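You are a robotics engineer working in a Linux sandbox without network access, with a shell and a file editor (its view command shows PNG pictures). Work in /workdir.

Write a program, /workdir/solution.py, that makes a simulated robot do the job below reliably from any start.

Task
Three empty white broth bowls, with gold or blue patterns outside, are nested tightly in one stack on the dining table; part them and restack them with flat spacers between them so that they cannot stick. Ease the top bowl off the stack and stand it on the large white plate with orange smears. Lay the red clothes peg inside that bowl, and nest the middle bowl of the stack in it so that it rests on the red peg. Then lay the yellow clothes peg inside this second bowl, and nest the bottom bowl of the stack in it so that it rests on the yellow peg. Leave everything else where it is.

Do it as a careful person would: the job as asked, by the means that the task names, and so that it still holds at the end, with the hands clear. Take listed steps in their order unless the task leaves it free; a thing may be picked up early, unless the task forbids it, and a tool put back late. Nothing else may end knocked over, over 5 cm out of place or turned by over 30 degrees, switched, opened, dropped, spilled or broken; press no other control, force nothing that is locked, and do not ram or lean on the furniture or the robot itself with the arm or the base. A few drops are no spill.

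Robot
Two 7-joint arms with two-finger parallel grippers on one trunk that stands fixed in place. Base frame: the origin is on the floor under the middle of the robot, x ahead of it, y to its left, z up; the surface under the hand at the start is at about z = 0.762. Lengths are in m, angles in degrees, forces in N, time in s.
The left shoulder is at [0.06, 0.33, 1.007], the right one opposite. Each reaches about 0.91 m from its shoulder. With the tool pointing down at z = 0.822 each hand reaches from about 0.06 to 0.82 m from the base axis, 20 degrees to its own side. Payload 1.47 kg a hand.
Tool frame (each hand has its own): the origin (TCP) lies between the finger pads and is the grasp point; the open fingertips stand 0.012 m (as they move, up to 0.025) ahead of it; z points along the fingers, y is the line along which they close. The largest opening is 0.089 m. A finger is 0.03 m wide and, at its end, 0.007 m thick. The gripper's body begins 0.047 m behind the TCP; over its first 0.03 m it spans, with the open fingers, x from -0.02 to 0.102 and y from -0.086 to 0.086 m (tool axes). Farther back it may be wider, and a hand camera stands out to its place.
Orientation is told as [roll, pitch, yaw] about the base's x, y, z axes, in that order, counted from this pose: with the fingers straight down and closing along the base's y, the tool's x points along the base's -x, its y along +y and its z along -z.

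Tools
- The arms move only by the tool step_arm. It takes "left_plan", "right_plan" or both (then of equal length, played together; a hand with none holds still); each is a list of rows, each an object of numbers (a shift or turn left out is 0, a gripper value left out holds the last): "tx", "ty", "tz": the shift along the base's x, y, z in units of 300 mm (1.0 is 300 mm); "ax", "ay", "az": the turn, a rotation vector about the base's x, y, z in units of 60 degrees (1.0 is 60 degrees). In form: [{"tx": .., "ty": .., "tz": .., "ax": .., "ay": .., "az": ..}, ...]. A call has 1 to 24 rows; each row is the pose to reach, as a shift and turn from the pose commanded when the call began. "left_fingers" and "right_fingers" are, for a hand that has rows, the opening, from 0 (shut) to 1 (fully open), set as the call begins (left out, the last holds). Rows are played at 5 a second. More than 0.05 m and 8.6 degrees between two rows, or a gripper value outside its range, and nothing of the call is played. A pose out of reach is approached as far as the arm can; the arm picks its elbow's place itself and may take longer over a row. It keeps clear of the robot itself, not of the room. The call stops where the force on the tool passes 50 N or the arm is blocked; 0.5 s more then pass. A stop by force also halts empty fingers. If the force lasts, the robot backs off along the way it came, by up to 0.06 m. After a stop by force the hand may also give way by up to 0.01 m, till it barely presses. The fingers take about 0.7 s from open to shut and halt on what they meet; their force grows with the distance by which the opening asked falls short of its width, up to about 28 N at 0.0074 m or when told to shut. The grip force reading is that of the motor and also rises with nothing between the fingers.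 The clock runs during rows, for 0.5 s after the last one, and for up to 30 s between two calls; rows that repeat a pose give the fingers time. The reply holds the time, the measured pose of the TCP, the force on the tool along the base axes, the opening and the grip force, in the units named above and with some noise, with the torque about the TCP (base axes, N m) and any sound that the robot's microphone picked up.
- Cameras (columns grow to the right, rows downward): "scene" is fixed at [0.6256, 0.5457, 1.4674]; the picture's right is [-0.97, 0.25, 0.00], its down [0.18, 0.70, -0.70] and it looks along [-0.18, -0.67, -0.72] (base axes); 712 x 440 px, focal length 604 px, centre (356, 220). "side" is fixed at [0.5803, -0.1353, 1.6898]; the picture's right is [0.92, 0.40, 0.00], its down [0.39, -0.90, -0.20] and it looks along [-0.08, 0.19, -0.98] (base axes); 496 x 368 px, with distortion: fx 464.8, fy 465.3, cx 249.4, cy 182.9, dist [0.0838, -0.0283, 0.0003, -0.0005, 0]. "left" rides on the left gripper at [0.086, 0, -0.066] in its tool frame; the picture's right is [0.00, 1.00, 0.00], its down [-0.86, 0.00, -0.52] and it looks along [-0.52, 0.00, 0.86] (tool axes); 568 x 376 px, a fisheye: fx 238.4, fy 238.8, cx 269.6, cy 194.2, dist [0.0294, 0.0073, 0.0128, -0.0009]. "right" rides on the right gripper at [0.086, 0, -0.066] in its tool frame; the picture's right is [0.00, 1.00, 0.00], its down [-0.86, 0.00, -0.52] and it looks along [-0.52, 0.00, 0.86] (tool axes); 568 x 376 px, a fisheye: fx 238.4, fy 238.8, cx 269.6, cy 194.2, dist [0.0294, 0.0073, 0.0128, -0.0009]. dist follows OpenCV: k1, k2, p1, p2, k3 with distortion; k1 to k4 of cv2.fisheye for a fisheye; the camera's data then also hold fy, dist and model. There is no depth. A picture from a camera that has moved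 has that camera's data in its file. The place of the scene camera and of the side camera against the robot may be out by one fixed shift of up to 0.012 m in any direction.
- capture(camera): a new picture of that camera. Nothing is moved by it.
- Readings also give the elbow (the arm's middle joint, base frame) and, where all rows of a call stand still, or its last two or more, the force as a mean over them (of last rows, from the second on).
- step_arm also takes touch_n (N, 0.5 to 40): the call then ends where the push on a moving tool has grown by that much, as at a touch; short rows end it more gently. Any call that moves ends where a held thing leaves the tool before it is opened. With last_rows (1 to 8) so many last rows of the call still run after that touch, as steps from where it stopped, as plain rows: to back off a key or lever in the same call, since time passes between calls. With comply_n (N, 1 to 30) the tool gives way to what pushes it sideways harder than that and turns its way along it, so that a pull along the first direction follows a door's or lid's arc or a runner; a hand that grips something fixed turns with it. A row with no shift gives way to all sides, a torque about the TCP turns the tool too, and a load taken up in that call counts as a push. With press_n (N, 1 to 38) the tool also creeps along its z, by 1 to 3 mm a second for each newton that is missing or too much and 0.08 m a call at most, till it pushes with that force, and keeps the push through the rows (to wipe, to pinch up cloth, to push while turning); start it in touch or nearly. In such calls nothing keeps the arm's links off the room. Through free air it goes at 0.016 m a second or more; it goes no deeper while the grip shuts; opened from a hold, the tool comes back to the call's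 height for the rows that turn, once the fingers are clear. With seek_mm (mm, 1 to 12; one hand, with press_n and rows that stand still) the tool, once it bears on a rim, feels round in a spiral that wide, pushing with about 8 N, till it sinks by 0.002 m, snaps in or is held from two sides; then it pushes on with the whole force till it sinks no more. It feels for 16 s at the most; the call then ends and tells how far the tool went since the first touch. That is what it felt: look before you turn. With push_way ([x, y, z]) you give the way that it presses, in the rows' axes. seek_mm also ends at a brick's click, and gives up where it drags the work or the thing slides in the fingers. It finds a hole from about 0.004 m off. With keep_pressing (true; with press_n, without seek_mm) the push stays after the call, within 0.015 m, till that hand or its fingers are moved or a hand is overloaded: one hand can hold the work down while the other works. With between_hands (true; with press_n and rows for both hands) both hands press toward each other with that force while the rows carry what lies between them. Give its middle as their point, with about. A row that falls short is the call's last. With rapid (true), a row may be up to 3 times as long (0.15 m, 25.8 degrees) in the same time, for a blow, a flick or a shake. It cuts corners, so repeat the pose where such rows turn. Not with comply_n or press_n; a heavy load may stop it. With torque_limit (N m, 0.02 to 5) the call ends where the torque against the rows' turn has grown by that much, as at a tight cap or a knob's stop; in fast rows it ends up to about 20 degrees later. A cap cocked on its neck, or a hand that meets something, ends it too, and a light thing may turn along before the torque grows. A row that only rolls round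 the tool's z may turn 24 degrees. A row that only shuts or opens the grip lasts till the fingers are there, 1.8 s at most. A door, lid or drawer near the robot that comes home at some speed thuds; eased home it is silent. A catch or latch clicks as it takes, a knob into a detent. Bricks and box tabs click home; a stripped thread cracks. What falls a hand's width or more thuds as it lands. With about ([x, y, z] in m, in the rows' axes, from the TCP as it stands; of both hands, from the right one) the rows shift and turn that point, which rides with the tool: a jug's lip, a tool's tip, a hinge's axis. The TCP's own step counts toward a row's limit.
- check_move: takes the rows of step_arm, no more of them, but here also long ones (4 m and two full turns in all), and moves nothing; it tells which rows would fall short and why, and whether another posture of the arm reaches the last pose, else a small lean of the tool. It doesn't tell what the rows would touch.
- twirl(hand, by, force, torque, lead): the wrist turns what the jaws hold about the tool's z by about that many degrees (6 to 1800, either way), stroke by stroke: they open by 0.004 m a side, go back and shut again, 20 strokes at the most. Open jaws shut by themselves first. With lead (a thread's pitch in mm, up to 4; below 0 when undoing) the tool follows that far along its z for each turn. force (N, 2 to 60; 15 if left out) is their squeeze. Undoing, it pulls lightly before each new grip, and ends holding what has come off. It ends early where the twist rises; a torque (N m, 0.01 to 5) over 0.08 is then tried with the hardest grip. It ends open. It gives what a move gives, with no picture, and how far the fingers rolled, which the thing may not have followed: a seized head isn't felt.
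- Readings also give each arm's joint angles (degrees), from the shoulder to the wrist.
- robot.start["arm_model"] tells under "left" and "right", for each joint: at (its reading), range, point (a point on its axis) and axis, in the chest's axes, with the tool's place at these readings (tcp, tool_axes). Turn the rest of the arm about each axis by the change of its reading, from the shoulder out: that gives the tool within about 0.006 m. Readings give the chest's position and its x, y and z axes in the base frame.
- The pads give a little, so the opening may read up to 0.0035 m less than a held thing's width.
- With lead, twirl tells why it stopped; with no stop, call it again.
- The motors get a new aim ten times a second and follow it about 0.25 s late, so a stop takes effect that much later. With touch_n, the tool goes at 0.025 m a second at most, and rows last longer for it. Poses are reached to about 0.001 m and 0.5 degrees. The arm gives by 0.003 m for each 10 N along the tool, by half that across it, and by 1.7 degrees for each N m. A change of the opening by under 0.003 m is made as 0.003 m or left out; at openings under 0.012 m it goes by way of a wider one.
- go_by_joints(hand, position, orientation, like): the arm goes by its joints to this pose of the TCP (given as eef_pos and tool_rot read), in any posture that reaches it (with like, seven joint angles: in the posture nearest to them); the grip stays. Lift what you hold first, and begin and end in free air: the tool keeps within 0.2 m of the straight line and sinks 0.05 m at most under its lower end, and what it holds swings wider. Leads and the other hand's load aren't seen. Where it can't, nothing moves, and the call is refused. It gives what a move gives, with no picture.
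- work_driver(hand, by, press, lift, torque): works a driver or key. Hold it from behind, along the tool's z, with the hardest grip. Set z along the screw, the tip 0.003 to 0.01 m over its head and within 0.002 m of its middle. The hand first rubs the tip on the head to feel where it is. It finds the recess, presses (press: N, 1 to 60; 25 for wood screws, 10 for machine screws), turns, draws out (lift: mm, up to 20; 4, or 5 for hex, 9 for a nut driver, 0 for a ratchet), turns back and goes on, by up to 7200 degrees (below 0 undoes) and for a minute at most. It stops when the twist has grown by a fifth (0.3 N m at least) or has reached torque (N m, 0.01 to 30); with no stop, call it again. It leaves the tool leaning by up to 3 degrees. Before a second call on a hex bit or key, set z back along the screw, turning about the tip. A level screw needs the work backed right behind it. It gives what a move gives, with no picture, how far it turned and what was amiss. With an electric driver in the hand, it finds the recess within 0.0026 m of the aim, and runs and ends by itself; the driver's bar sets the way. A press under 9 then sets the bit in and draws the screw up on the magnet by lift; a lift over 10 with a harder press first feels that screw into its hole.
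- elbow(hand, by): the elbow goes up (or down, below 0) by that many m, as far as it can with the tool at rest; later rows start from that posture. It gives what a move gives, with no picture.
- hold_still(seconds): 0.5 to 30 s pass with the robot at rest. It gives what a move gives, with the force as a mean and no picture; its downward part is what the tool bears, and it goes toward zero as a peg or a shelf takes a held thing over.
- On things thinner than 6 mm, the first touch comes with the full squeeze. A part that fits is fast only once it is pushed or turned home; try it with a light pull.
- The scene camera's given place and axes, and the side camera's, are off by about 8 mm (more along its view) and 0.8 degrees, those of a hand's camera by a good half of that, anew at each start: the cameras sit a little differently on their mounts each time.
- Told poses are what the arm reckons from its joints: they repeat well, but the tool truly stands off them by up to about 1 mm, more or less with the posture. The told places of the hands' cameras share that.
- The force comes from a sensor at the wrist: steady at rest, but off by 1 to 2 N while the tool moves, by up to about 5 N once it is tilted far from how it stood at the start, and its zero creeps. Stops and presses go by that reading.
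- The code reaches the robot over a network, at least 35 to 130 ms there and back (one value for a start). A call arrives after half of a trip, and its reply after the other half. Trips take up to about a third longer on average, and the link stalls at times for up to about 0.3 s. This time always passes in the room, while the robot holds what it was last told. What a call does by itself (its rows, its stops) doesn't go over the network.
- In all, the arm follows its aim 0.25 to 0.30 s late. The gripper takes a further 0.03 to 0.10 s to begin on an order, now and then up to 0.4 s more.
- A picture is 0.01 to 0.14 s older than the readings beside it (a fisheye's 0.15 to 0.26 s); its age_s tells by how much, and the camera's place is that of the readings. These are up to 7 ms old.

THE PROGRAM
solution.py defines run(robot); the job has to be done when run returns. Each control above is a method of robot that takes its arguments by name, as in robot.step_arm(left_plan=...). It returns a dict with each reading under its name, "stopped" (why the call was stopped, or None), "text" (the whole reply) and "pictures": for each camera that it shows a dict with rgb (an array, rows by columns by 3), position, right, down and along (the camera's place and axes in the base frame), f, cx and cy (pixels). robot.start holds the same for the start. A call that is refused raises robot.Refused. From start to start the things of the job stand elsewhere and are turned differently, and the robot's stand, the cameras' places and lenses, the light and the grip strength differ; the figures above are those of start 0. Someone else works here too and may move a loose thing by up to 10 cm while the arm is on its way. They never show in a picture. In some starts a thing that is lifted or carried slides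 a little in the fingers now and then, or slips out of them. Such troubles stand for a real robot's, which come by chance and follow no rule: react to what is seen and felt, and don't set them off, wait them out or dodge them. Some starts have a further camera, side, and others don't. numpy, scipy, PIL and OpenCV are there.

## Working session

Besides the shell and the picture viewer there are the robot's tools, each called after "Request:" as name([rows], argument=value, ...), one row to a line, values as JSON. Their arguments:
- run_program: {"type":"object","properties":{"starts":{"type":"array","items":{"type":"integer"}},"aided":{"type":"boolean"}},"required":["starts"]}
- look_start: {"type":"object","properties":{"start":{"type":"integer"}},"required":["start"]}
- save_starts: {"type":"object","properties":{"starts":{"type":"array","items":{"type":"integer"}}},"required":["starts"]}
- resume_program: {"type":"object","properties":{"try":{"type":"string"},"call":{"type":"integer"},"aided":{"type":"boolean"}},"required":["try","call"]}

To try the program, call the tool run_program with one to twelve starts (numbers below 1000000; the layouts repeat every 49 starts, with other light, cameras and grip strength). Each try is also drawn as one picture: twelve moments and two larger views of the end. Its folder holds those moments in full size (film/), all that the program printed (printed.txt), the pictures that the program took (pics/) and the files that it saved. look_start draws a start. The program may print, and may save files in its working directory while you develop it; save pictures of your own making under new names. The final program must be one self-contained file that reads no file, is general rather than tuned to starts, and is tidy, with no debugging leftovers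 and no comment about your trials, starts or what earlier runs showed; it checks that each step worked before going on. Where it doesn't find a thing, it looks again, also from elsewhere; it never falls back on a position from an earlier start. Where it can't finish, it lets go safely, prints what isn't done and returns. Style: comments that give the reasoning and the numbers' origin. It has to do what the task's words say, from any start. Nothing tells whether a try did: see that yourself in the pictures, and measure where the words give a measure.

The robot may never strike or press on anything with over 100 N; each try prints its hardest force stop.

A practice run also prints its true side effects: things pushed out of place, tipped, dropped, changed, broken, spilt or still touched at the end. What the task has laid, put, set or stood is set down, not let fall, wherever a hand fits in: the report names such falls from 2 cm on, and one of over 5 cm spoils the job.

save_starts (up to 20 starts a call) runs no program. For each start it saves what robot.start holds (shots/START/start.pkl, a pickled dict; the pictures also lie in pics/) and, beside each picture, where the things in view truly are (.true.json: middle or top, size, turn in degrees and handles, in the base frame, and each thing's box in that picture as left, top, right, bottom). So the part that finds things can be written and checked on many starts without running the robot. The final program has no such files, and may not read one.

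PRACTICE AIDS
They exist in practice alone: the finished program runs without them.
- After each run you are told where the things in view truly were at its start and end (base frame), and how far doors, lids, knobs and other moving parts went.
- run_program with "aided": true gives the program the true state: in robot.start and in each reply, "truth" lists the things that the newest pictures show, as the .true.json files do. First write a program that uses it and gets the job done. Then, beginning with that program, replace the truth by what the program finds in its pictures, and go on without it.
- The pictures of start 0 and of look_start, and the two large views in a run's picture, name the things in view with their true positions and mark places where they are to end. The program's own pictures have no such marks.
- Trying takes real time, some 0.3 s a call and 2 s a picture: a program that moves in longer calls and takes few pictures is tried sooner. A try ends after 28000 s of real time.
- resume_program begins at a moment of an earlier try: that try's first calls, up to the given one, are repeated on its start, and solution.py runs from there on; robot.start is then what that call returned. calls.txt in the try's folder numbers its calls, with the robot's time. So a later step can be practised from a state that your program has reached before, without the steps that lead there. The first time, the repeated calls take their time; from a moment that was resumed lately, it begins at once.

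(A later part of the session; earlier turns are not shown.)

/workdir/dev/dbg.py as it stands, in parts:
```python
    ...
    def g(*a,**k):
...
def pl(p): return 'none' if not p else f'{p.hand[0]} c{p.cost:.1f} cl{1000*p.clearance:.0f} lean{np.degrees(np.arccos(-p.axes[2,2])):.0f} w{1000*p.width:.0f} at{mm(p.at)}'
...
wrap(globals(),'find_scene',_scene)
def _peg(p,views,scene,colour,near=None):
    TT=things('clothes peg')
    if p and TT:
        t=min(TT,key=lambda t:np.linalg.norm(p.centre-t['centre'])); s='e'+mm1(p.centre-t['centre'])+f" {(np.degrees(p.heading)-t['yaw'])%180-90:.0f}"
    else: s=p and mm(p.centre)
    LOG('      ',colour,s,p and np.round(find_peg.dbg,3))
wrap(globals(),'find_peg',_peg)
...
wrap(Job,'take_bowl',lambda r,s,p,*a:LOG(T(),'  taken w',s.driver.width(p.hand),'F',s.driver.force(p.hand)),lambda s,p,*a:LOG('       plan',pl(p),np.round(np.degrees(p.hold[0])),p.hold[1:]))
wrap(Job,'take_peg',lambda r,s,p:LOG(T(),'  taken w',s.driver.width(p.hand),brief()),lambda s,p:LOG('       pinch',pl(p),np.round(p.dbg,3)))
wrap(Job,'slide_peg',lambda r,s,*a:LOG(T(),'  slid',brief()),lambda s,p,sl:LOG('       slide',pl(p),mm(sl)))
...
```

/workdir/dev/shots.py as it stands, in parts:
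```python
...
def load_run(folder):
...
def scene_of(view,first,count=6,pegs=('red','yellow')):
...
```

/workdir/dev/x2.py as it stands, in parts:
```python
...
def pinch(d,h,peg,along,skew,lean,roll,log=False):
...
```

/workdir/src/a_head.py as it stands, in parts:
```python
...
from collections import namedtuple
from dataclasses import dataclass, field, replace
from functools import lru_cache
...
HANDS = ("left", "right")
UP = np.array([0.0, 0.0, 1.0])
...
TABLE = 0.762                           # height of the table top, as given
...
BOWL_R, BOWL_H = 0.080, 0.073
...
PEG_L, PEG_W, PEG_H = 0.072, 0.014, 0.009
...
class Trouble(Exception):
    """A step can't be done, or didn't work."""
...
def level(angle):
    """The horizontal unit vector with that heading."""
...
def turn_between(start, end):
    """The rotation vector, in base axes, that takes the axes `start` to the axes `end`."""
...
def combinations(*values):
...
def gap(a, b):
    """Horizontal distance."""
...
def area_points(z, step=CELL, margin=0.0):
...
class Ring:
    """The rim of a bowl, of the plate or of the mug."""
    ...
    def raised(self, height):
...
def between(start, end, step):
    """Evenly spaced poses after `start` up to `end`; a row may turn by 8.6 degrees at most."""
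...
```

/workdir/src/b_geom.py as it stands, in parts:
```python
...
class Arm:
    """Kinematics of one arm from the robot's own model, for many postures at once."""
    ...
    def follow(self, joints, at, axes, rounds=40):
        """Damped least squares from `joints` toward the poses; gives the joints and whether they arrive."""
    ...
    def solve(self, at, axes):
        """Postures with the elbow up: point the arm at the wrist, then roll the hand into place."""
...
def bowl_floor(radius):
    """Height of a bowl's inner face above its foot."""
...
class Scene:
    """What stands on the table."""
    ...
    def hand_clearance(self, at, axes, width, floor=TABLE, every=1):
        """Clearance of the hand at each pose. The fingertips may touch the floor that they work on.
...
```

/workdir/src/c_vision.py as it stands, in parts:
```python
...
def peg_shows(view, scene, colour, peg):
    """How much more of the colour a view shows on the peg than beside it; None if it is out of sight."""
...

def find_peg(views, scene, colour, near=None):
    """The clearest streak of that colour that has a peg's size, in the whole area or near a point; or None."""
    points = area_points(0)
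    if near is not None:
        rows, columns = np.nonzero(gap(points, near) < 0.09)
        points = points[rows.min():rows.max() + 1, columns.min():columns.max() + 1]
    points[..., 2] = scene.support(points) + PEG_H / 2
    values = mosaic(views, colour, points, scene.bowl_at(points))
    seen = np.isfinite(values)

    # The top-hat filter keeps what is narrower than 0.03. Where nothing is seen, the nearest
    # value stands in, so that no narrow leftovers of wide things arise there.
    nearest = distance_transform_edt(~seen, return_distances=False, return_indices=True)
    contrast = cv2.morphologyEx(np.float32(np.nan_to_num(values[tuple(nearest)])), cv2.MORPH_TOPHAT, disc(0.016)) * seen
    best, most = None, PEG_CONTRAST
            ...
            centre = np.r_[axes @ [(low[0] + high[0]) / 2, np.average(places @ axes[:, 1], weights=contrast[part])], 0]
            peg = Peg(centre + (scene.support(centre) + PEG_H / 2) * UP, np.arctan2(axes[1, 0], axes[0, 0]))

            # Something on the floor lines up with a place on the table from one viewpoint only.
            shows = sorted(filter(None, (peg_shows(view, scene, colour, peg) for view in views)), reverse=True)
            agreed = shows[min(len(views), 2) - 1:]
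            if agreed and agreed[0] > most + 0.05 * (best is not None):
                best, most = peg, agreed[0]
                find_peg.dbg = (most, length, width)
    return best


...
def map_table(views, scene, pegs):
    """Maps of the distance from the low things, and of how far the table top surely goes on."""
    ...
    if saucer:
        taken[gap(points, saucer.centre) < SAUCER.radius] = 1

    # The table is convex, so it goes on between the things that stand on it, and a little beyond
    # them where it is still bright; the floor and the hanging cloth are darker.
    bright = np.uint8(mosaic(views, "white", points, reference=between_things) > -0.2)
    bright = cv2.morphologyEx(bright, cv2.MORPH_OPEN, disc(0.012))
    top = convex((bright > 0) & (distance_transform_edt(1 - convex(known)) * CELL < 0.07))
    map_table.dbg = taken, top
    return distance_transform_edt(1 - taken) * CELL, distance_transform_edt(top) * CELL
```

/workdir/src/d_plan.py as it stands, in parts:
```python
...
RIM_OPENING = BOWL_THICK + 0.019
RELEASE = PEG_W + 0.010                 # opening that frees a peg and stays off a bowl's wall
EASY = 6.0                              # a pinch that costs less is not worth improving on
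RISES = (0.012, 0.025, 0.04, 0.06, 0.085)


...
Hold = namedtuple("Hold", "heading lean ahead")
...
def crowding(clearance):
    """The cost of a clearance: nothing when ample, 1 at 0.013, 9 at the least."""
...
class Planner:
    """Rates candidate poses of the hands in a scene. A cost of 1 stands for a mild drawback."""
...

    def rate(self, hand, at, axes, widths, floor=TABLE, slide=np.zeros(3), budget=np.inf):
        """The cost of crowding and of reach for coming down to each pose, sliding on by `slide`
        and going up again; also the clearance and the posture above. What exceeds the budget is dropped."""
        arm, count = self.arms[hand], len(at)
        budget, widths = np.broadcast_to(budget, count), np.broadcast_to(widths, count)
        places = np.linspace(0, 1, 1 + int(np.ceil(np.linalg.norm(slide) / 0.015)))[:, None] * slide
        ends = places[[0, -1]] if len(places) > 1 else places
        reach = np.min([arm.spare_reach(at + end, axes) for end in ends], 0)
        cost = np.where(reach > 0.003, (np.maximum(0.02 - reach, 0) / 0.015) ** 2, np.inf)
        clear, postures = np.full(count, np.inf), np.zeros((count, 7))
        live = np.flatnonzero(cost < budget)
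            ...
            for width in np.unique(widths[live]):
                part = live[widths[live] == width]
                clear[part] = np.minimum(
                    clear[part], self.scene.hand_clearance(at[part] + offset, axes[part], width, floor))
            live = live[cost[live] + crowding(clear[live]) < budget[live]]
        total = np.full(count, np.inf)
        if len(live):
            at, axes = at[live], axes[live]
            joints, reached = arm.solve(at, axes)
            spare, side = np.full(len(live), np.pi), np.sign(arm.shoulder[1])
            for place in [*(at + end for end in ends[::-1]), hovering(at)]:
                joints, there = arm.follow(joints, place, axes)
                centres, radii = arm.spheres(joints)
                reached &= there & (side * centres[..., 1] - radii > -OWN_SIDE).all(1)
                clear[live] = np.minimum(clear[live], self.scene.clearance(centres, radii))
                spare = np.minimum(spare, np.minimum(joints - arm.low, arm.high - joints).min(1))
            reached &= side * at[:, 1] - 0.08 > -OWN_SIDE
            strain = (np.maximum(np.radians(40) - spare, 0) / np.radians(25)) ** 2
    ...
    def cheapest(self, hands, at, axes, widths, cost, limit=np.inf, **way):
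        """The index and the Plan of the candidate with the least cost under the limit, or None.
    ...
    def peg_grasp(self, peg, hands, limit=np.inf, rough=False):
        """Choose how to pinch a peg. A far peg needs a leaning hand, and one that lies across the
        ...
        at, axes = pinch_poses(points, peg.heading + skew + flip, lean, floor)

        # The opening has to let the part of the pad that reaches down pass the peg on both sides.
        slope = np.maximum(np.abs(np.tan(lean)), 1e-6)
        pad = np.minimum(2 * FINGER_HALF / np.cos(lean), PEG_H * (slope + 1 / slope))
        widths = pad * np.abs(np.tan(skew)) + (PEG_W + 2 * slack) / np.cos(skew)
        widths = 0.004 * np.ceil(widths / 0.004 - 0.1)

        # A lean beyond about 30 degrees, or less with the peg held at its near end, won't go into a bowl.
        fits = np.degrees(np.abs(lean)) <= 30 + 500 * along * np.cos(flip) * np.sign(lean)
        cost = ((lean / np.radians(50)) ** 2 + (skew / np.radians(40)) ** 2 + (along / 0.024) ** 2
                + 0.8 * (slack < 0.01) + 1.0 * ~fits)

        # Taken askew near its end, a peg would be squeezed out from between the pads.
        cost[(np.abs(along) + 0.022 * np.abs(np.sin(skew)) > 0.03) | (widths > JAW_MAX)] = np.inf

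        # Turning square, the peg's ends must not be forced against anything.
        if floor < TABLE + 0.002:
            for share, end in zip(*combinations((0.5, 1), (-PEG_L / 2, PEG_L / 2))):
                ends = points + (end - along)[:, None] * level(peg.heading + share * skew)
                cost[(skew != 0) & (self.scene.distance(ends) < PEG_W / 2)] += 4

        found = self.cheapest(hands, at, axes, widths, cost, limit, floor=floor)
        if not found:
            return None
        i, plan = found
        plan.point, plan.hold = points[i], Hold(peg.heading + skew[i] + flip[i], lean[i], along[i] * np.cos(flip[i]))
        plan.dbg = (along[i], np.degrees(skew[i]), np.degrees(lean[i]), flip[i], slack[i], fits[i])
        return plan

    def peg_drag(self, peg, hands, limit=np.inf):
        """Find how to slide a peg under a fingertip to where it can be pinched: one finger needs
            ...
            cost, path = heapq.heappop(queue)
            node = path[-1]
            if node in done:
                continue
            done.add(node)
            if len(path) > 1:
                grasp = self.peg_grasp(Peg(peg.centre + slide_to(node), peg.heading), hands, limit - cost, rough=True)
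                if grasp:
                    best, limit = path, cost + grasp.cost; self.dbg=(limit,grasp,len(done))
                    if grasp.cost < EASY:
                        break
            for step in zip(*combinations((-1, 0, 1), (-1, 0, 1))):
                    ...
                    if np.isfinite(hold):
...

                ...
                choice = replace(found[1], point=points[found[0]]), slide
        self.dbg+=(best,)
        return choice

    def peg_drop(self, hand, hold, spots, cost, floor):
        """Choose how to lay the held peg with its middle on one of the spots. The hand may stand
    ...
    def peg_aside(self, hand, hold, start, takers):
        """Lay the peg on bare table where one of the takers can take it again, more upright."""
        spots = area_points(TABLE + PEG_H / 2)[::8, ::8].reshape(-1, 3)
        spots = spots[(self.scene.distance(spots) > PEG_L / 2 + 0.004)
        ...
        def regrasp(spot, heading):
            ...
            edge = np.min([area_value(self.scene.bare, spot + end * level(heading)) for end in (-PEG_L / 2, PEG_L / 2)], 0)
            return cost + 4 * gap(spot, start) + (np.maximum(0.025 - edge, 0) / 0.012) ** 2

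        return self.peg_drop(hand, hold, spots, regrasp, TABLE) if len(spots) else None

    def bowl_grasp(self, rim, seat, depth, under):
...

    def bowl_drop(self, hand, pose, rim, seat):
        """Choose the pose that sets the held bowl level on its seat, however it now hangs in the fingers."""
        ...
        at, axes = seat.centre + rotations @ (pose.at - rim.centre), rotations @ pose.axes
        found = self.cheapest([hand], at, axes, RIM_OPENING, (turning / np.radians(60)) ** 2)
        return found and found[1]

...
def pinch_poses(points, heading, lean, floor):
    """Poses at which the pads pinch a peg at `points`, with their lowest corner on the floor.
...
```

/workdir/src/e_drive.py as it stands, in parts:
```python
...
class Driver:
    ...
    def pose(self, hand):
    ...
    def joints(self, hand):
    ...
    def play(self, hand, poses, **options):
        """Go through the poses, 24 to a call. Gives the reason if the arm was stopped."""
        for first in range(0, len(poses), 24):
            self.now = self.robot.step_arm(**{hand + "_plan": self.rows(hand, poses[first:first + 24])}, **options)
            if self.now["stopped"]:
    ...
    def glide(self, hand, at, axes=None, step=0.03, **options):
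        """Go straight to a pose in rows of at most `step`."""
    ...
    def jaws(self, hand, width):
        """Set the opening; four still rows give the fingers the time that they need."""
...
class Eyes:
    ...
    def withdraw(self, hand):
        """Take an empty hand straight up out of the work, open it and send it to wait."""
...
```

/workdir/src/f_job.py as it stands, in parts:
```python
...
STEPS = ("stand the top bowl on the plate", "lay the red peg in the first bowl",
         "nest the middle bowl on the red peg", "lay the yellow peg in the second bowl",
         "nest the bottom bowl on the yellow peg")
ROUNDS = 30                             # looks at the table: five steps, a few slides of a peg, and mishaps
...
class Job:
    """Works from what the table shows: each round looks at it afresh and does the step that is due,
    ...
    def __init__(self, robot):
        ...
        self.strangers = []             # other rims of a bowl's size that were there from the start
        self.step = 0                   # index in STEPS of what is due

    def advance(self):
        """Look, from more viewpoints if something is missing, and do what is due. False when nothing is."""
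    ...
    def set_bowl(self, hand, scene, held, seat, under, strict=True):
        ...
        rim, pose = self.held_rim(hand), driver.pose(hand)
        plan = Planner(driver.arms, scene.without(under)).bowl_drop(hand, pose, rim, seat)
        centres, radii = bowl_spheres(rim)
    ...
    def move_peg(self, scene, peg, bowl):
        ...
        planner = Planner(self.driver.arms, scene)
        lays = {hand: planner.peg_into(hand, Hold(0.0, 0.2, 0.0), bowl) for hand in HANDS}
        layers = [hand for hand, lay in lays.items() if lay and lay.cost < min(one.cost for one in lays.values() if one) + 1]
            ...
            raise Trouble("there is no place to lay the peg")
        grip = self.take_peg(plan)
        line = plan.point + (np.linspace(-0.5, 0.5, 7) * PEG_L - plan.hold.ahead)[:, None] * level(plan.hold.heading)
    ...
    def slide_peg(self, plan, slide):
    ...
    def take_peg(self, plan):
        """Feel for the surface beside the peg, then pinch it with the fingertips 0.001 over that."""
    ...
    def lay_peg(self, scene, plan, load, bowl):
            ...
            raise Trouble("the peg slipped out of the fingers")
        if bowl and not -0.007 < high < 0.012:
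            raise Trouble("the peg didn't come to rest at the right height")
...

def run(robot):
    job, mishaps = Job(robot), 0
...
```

View /tmp/m.png

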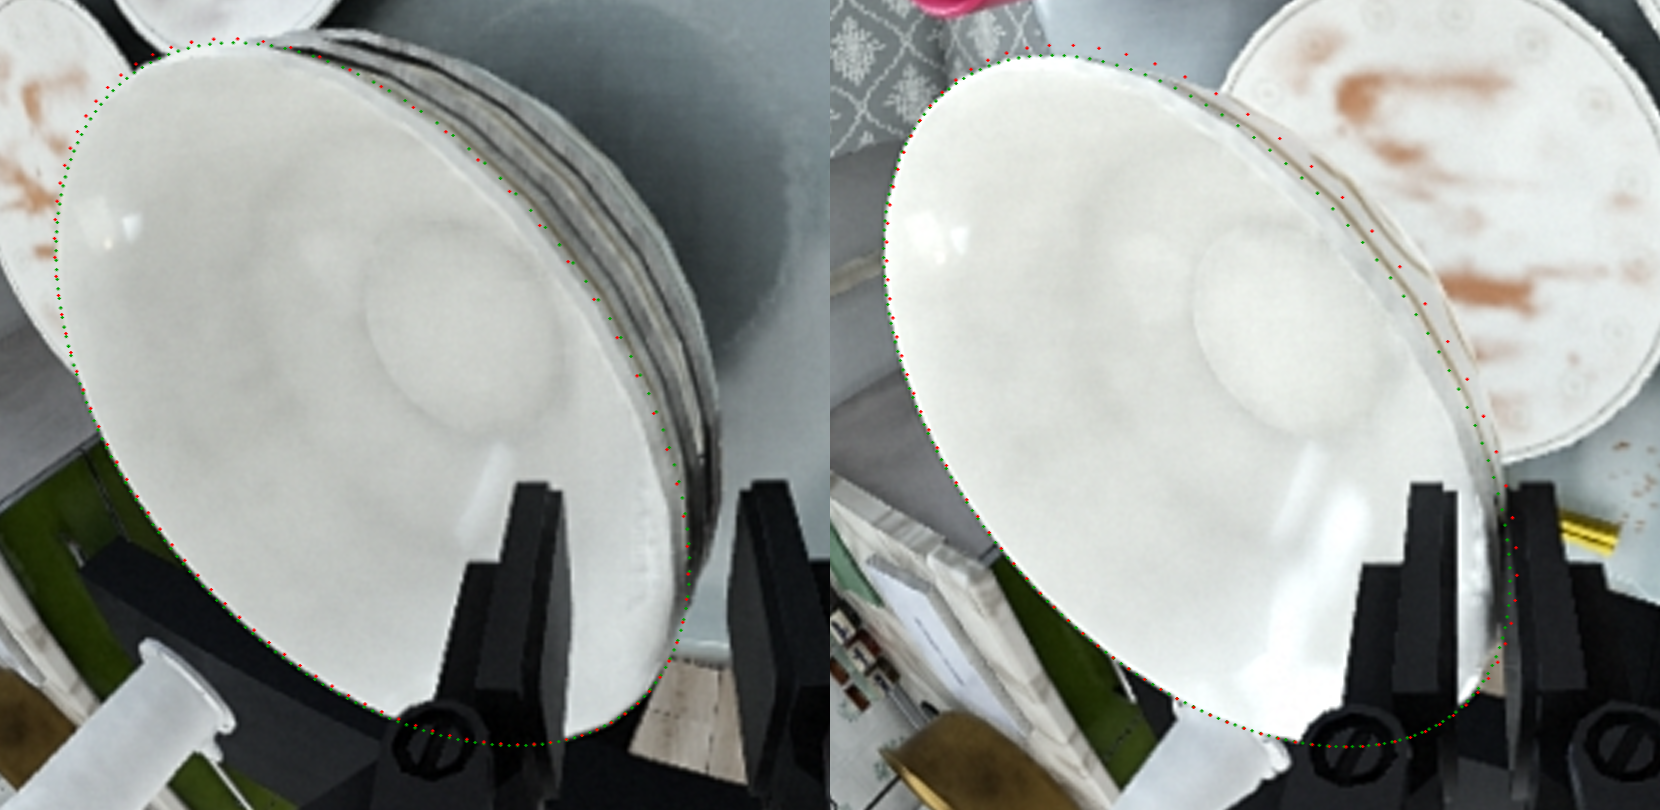

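```bash
cd /workdir && cp -r src src_v1 && python - <<'EOF'
import re
def sub(path,old,new,count=1):
    s=open(path).read(); assert s.count(old)>=1,(path,old[:60]); assert count!=1 or s.count(old)==1,(path,old[:60],s.count(old)); open(path,'w').write(s.replace(old,new))
P='src/d_plan.py'
sub(P,'''    def rate(self, hand, at, axes, widths, floor=TABLE, slide=np.zeros(3), budget=np.inf):
        """The cost of crowding and of reach for coming down to each pose, sliding on by `slide`
        and going up again; also the clearance and the posture above. What exceeds the budget is dropped."""''',
'''    def rate(self, hand, at, axes, widths, floor=TABLE, slide=np.zeros(3), posture=None, budget=np.inf):
        """The cost of crowding and of reach for coming down to each pose, sliding on by `slide` and
        going up again; also the clearance and the posture above. What exceeds the budget is dropped.
        With a load the arm comes straight from a given posture, since it can't unwind its wrist on the way."""''')
sub(P,'''            joints, reached = arm.solve(at, axes)
''','''            joints, reached = (arm.solve(at, axes) if posture is None else
                               arm.follow(np.tile(posture, (len(at), 1)), at, axes, 60))
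''')
sub(P,'''        # A lean beyond about 30 degrees, or less with the peg held at its near end, won't go into a bowl.
        fits = np.degrees(np.abs(lean)) <= 30 + 500 * along * np.cos(flip) * np.sign(lean)
        cost = ((lean / np.radians(50)) ** 2 + (skew / np.radians(40)) ** 2 + (along / 0.024) ** 2
                + 0.8 * (slack < 0.01) + 1.0 * ~fits)
''','''        # A hold that won't go into a bowl costs a second pinch.
        ahead = along * np.cos(flip)
        cost = ((lean / np.radians(50)) ** 2 + (skew / np.radians(40)) ** 2 + (along / 0.024) ** 2
                + 0.8 * (slack < 0.01) + np.minimum(np.vectorize(laying_cost)(lean, ahead), REGRASP))
''')
sub(P,'''Hold(peg.heading + skew[i] + flip[i], lean[i], along[i] * np.cos(flip[i]))
        plan.dbg = (along[i], np.degrees(skew[i]), np.degrees(lean[i]), flip[i], slack[i], fits[i])
''','''Hold(peg.heading + skew[i] + flip[i], lean[i], ahead[i])
''')
sub(P,"; self.dbg=(limit,grasp,len(done))","")
sub(P,"        self.dbg+=(best,)\n","")
s=open(P).read()
a=s.index("    def peg_drop("); b=s.index("        spots = area_points(TABLE + PEG_H / 2)")
s=s[:a]+'''    def peg_drop(self, grasp, spots, cost, floor):
        """Choose how to lay the peg, once it is held by that grasp, with its middle on one of the spots."""
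        spot, turning, ease = combinations(np.arange(len(spots)), np.radians(np.arange(-170, 171, 10)), EASES)
        heading = grasp.hold.heading + turning
        at, axes, own = laying_poses(spots[spot], heading, grasp.hold, ease, floor)
        cost = cost(spots[spot], heading) + own + (turning / np.radians(120)) ** 2
        found = self.cheapest([grasp.hand], at, axes, RELEASE, cost, EASY + 3, floor=floor, posture=grasp.joints)
        return found and replace(found[1], point=spots[spot[found[0]]])

    def peg_into(self, grasp, rim):
        """Lay the peg in the middle of a bowl, where its ends rest on the rising floor."""
        floor = rim.centre[2] - BOWL_H + bowl_floor(PEG_L / 2)
        spots = np.array([[*rim.centre[:2], floor + PEG_H / 2]])
        return self.peg_drop(grasp, spots, lambda spot, heading: 0.0, floor)

    def peg_aside(self, grasp, takers):
        """Lay the peg on bare table where one of the takers can take it again, more upright."""
'''+s[b:]
s=s.replace("return cost + 4 * gap(spot, start) +","return cost + 4 * gap(spot, grasp.point) +")
s=s.replace('''        return self.peg_drop(hand, hold, spots, regrasp, TABLE) if len(spots) else None
''','''        return self.peg_drop(grasp, spots, regrasp, TABLE) if len(spots) else None

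    def peg_move(self, peg, bowl):
        """The cheapest pinch with its lay: in the bowl or, failing that, aside. Gives both and their cost."""
        spot, heading = bowl.raised(PEG_H - BOWL_H).centre, np.radians(np.arange(0, 360, 20))
        poses = pinch_poses(spot, heading, np.radians(10) + 0 * heading, spot[2])
        takers = [hand for hand in HANDS if self.rate(hand, *poses, RELEASE, spot[2] + 0.01)[0].min() < EASY]
        best = None, None, np.inf
        for hand in sorted(HANDS, key=lambda name: gap(self.arms[name].shoulder, peg.centre)):
            grasp = self.peg_grasp(peg, [hand], best[2])
            if not grasp:
                continue
            lay = self.peg_into(grasp, bowl)
            if takers and (not lay or lay.cost > (3 if abs(grasp.hold.lean) > np.radians(26) else EASY)):
                aside = self.peg_aside(grasp, takers)
                lay = replace(aside, cost=aside.cost + REGRASP) if aside else lay
            if lay and grasp.cost + lay.cost < best[2]:
                best = grasp, lay, grasp.cost + lay.cost
        return best[:2]
''')
s=s.replace('''    def bowl_drop(self, hand, pose, rim, seat):''','''    def bowl_drop(self, hand, joints, pose, rim, seat):''')
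s=s.replace('''(turning / np.radians(60)) ** 2)
        return found and found[1]''','''(turning / np.radians(60)) ** 2, posture=joints)
        return found and found[1]''')
s=s.replace('''RISES = (0.012, 0.025, 0.04, 0.06, 0.085)
''','''REGRASP = 2.0                           # the cost of laying a peg aside to take it anew
RISES = (0.012, 0.025, 0.04, 0.06, 0.085)
EASES = np.radians([0, 6, 12])
''')
s+='''

def laying_poses(spots, heading, hold, ease, floor):
    """Poses that lay a held peg with its middle on the spots, and their cost. The hand stands
    more upright by `ease` than when it took the peg; one end then touches first."""
    at, axes = pinch_poses(spots + hold.ahead * level(heading), heading, hold.lean - np.sign(hold.lean) * ease, floor)
    at[:, 2] += (PEG_L / 2 - hold.ahead * np.sign(hold.lean)) * np.sin(ease)
    return at, axes, (ease / np.radians(8)) ** 2


@lru_cache(maxsize=None)
def laying_cost(lean, ahead):
    """What it costs to lay a peg that is held like this into a bowl that stands alone."""
    scene, floor = Scene(bowls=(Ring((TABLE + BOWL_H) * UP),)), TABLE + bowl_floor(PEG_L / 2)
    at, axes, cost = laying_poses((floor + PEG_H / 2) * UP, 0 * EASES, Hold(0.0, lean, ahead), EASES, floor)
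    clear = np.min([scene.hand_clearance(at + rise * UP, axes, RELEASE, floor) for rise in (0, *RISES)], 0)
    return np.min(cost + crowding(clear))
'''
open(P,'w').write(s)

P='src/e_drive.py'
sub(P,'''        for first in range(0, len(poses), 24):
''','''        poses = [part for pair in zip([self.pose(hand), *poses], poses) for part in between(*pair, 0.04)]
        for first in range(0, len(poses), 24):
''')
P='src/f_job.py'
s=open(P).read()
a=s.index("        lays = {hand: planner.peg_into"); b=s.index("        grip = self.take_peg(plan)")
s=s[:a]+'''        plan, lay = planner.peg_move(peg, bowl)
        if not plan or plan.cost > EASY:
            drag = planner.peg_drag(peg, HANDS, plan.cost if plan else np.inf)
            if drag:
                return self.slide_peg(*drag)
        if not plan:
            raise Trouble("no hand can take the peg and lay it down")
'''+s[b:]
s=s.replace(".bowl_drop(hand, pose, rim, seat)",".bowl_drop(hand, driver.joints(hand), pose, rim, seat)")
s=s.replace("if bowl and not -0.007 < high < 0.012:","if bowl and not -0.007 < high < 0.016:")
s=s.replace('''        self.step = 0                   # index in STEPS of what is due
''','''        self.step = 0                   # index in STEPS of what is due
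        self.in_hand = None             # a pose of the hand with the rim that it then held
''')
a=s.index("def run(robot):")
s=s[:a].rstrip()+'''

    def let_go(self):
        """Lower whatever is still held till it rests on something, and open the fingers only then."""
        for hand in filter(self.holds, HANDS):
            self.driver.glide(hand, np.r_[self.driver.pose(hand).at[:2], TABLE], step=0.004, touch_n=4)
            self.driver.jaws(hand, RIM_OPENING)


def run(robot):
    job, mishaps = Job(robot), 0
    for _ in range(ROUNDS):
        try:
            if not job.advance():
                print("Done: the three bowls stand on the plate with a peg between each pair.")
                return
            mishaps = 0
        except (Trouble, robot.Refused) as trouble:
            print(f"While trying to {STEPS[job.step]}: {trouble}.")
            job.let_go()
            mishaps += 1
            if mishaps == 5:
                break
    print("Not done: " + "; ".join(STEPS[job.step:]) + ".")
    for hand in HANDS:
        with suppress(Trouble, robot.Refused):
            job.eyes.withdraw(hand)
'''
open(P,'w').write(s)
sub('src/a_head.py','from dataclasses','from contextlib import suppress\nfrom dataclasses')
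sub('src/c_vision.py','''                find_peg.dbg = (most, length, width)
''','')
sub('src/c_vision.py','''    map_table.dbg = taken, top
''','')
sub('src/c_vision.py','''def find_peg(views, scene, colour, near=None):
    """The clearest streak of that colour that has a peg's size, in the whole area or near a point; or None."""
    points = area_points(0)
    if near is not None:
        rows, columns = np.nonzero(gap(points, near) < 0.09)
        points = points[rows.min():rows.max() + 1, columns.min():columns.max() + 1]
''','''def find_peg(views, scene, colour):
    """The clearest streak of that colour that has a peg's size, or None."""
    points = area_points(0)
''')
D='dev/dbg.py'
sub(D,"def _peg(p,views,scene,colour,near=None):","def _peg(p,views,scene,colour):")
sub(D,"p and np.round(find_peg.dbg,3))","p and [round(float(x),2) for x in sorted(filter(None,(peg_shows(v,scene,colour,p) for v in views)),reverse=True)[:3]])")
sub(D,"pl(p),np.round(p.dbg,3))","pl(p),f'h{np.degrees(p.hold.heading)%360:.0f} l{np.degrees(p.hold.lean):.0f} a{1000*p.hold.ahead:.0f}')")
EOF
cat > /tmp/a.py <<'EOF'
import sys; sys.path.insert(0,'/workdir/dev')
from shots import *
for lean in range(-16,45,4): print(lean,[round(float(laying_cost(np.radians(lean),a)),1) for a in np.arange(-0.028,0.029,0.007)])
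D,view,n=load_run('runs/013_start1')
arms={h:Arm(D['start'],h) for h in HANDS}
for first,c in ((38,'yellow'),(12,'red'),(18,'red')):
    views,sc,P=scene_of(view,first,pegs=('yellow','red')); pl=Planner(arms,sc)
    bowl=max(sc.bowls,key=lambda r:r.centre[1]); peg=P[c]
    t=time.time(); g,l=pl.peg_move(peg,bowl); print(g.hand,g.cost,np.degrees(g.hold[:2]),g.hold[2],l.cost,l.clearance,l.point,np.degrees(turn_between(g.axes,l.axes)),time.time()-t)
EOF
python /tmp/a.py
```

```text
-16 [5.6, 5.0, 3.9, 2.7, 1.9, 0.6, 1.0, 1.7, 4.6]
-12 [5.3, 2.8, 2.3, 2.2, 1.2, 0.6, 0.7, 1.3, 4.6]
-8 [3.6, 2.2, 1.7, 1.2, 0.7, 0.5, 0.6, 1.1, 4.0]
-4 [4.1, 1.6, 0.8, 0.6, 0.6, 0.3, 0.6, 1.1, 3.5]
0 [3.5, 1.1, 0.7, 0.6, 0.6, 0.3, 0.6, 1.1, 3.5]
4 [3.5, 1.1, 0.7, 0.3, 0.1, 0.1, 0.2, 0.5, 2.9]
8 [4.0, 1.1, 0.6, 0.4, 0.1, 0.1, 0.1, 0.5, 2.9]
12 [4.6, 1.3, 0.7, 0.6, 0.3, 0.1, 0.0, 0.5, 2.9]
16 [4.6, 1.7, 1.0, 0.6, 0.4, 0.1, 0.1, 1.1, 3.5]
20 [4.0, 2.0, 1.0, 0.7, 0.6, 0.3, 0.2, 1.7, 4.6]
24 [4.8, 2.4, 1.3, 0.8, 0.6, 0.6, 0.3, 2.4, 5.1]
28 [4.3, 2.6, 2.2, 1.2, 0.8, 0.6, 0.7, 2.4, 6.5]
32 [4.1, 2.9, 2.4, 2.1, 1.4, 0.8, 0.9, 2.4, 6.7]
36 [5.0, 3.6, 2.9, 2.4, 2.3, 1.7, 1.2, 2.9, 5.9]
40 [6.5, 4.8, 3.8, 2.8, 2.5, 2.4, 2.1, 2.9, 6.5]
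44 [9.0, 6.7, 5.0, 4.2, 3.9, 3.0, 2.7, 4.6, 6.8]
left 0.19785955685334847 [352.19   4.  ] 3.469446951953614e-18 0.33003460006349955 0.0154138126514911 [0.61 0.1  0.8 ] [-0. -0. 30.] 1.295989990234375
left 5.695624297027307 [310.28  56.  ] -0.013999999999999995 2.8834316384818464 0.016526886866326987 [0.86 0.33 0.77] [-0.  0. 40.] 1.5180511474609375
left 1.0105110768909187 [351.68  28.  ] 0.007000000000000003 0.6383697715547856 0.016622776601683792 [0.61 0.11 0.78] [ 0.87  5.94 -0.  ] 0.5989725589752197
```

```bash
cd /workdir && sed -i 's/^EASY = 6.0  /EASY = 7.0  /; s/RELEASE, cost, EASY + 3,/RELEASE, cost, EASY + 2,/' src/d_plan.py && cat dev/offl.py dev/lib_dev.py
```

```text
import sys,pickle,time; sys.path.insert(0,'dev')
from lib_dev import load,truth
exec(''.join(open(f'src/{n}.py').read() for n in ('a_head','b_geom','d_plan')))
np.set_printoptions(precision=3,suppress=True,linewidth=200)
def true_scene(s):
    T=truth(s); pl=[t for t in T if t['name']=='plate'][0]; a=np.radians(pl['yaw']+90)
    Q=turn(a*UP); P=np.array([*pl['centre'][:2],0])
    G=area_points(0); L=(G-P)@Q
    mask=(gap(L,[0.125,-0.14,0])<0.076)|(gap(L,[0.40,-0.125,0])<0.16)|(gap(L,[0.005,-0.44,0])<0.05)
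    sc=Scene(plate=Ring(P+(TABLE+PLATE_H)*UP),mug=Ring(P+Q@[0.1398,0.1191,TABLE+MUG_H]),handle=a+np.radians(-80),low=distance_transform_edt(~mask)*CELL)
    b=[t for t in T if t['name']=='broth bowl'][0]; S=np.array([*b['centre'][:2],0])
    pg=sorted([t for t in T if t['name']=='clothes peg'],key=lambda t:-((np.array(t['centre'])-P)@Q)[0])
    pegs=[Peg(np.array([*t['centre'][:2],TABLE+PEG_H/2]),np.radians(t['yaw']+90)) for t in pg]
    m=mask|(gap(G,P)<0.1)|(gap(G,S)<0.08)|(gap(G,sc.mug.centre)<0.045)
    for g in pegs: m|=gap(G,g.centre)<0.036
    hull=np.zeros(m.shape,np.uint8); cv2.fillConvexPoly(hull,cv2.convexHull(cv2.findNonZero(m.astype(np.uint8))),1)
    E=np.array([(62,-100),(62,80),(68,150),(85,205),(110,262),(150,305),(200,330),(260,340),(330,335),(400,310),(470,240),(490,-100)],float)
    E=P+np.c_[(252-E[:,1])*0.002,(190-E[:,0])*0.002,E[:,0]*0]@Q.T
    hull=np.zeros(m.shape,np.uint8); cv2.fillConvexPoly(hull,np.rint(np.c_[(E[:,1]-AREA_Y[0])/CELL,(E[:,0]-AREA_X[0])/CELL]).astype(np.int32),1)
    sc.true_bare=distance_transform_edt(hull)*CELL
    hull=np.zeros(m.shape,np.uint8); cv2.fillConvexPoly(hull,cv2.convexHull(cv2.findNonZero(m.astype(np.uint8))),1)
    sc.bare=(distance_transform_edt(hull)-distance_transform_edt(1-hull))*CELL+0.035
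    def bowls(k): return tuple([Ring(S+(TABLE+BOWL_H+NESTED*i)*UP) for i in range(3-k)]+[Ring(P+(TABLE+PLATE_FLOOR+BOWL_H+SPACED*i)*UP) for i in range(k)])
    return sc,pegs,bowls

def fmt(p): return 'none'.ljust(36) if p is None else f'{p.hand[0]} c{p.cost:4.1f} cl{p.clearance*1000:3.0f} u{p.dbg[0]*1000*np.cos(p.dbg[3]):3.0f} sk{p.dbg[1]:3.0f} l{p.dbg[2]:3.0f} w{p.width*1000:2.0f} {"" if p.dbg[5] else "S":1s}'
if __name__=='__main__':
  for s in (map(int,sys.argv[1:]) if sys.argv[1:] else range(49)):
    st=load(s); arms={h:Arm(st,h) for h in HANDS}; sc,pegs,bowls=true_scene(s)
    pl=Planner(arms,replace(sc,bowls=bowls(1))); peg=pegs[0]
    t=time.time(); line=f'{s:2d} '
    for k in range(6):
        p=pl.peg_grasp(peg); line=f'{s:2d} '+fmt(p).strip()
        if p and p.cost<EASY: break
        r=pl.peg_drag(peg,p.cost if p else np.inf)
        if r is None: line+=' | no drag'; break
        peg=Peg(peg.centre+r[1],peg.heading)
        line+=f' | drag[{pl.dbg[0]:.1f},{pl.dbg[2]}] cl{r[0].clearance*1000:.0f} l{np.degrees(np.arccos(-r[0].axes[2,2])):.0f} w{r[0].width*1000:.0f} {np.rint(r[1][:2]*1000).astype(int)} -> '
    for k in range(3):
        q=pl.peg_into(p.hand,p.hold,pl.scene.bowls[-1])
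        if q:
            line+=f' || lay c{q.cost:.1f} cl{q.clearance*1000:.0f} l{np.degrees(np.arccos(-q.axes[2,2])):.0f}'
        if not q or q.cost>3:
            q=pl.peg_aside(p.hand,p.hold,peg.centre)
            if not q: line+=' || NO ASIDE'; break
            line+=f' || aside c{q.cost:.1f} cl{q.clearance*1000:.0f} l{np.degrees(np.arccos(-q.axes[2,2])):.0f} {np.rint(1000*(q.point-sc.plate.centre)[:2])}'
            r=pl.route(p.hand,p.joints,Pose(p.at,p.axes),Pose(q.at,q.axes),0.014,((p.axes.T@(peg.centre-p.at))[None],np.array([0.01])),0.03)
            line+=' route '+(f'{r[0].at[2]:.3f}' if r else 'NONE')
            peg=Peg(q.point,np.arctan2(q.axes[1,1],q.axes[0,1])+np.pi/2); p=pl.peg_grasp(peg); line+=' '+fmt(p).strip()
        else:
            r=pl.route(p.hand,p.joints,Pose(p.at,p.axes),Pose(q.at,q.axes),0.014,((p.axes.T@(peg.centre-p.at))[None],np.array([0.01])),0.03)
            line+=' route '+(f'{r[0].at[2]:.3f}' if r else 'NONE'); break
    print(line,'edge',round(1000*area_value(sc.true_bare,peg.centre)),np.rint(1000*(peg.centre-sc.mug.centre)[:2]),f'{time.time()-t:.0f}s',flush=True)
import json,pickle,numpy as np,glob,os
def load(s):
    return pickle.load(open(f'/workdir/shots/{s}/start.pkl','rb'))
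def truth(s):
    out=[]
    for f in sorted(glob.glob(f'/workdir/shots/{s}/pics/*.true.json')):
        for t in json.load(open(f))['things']:
            if not any(o['name']==t['name'] and o['centre']==t['centre'] for o in out): out.append(t)
    return out
```

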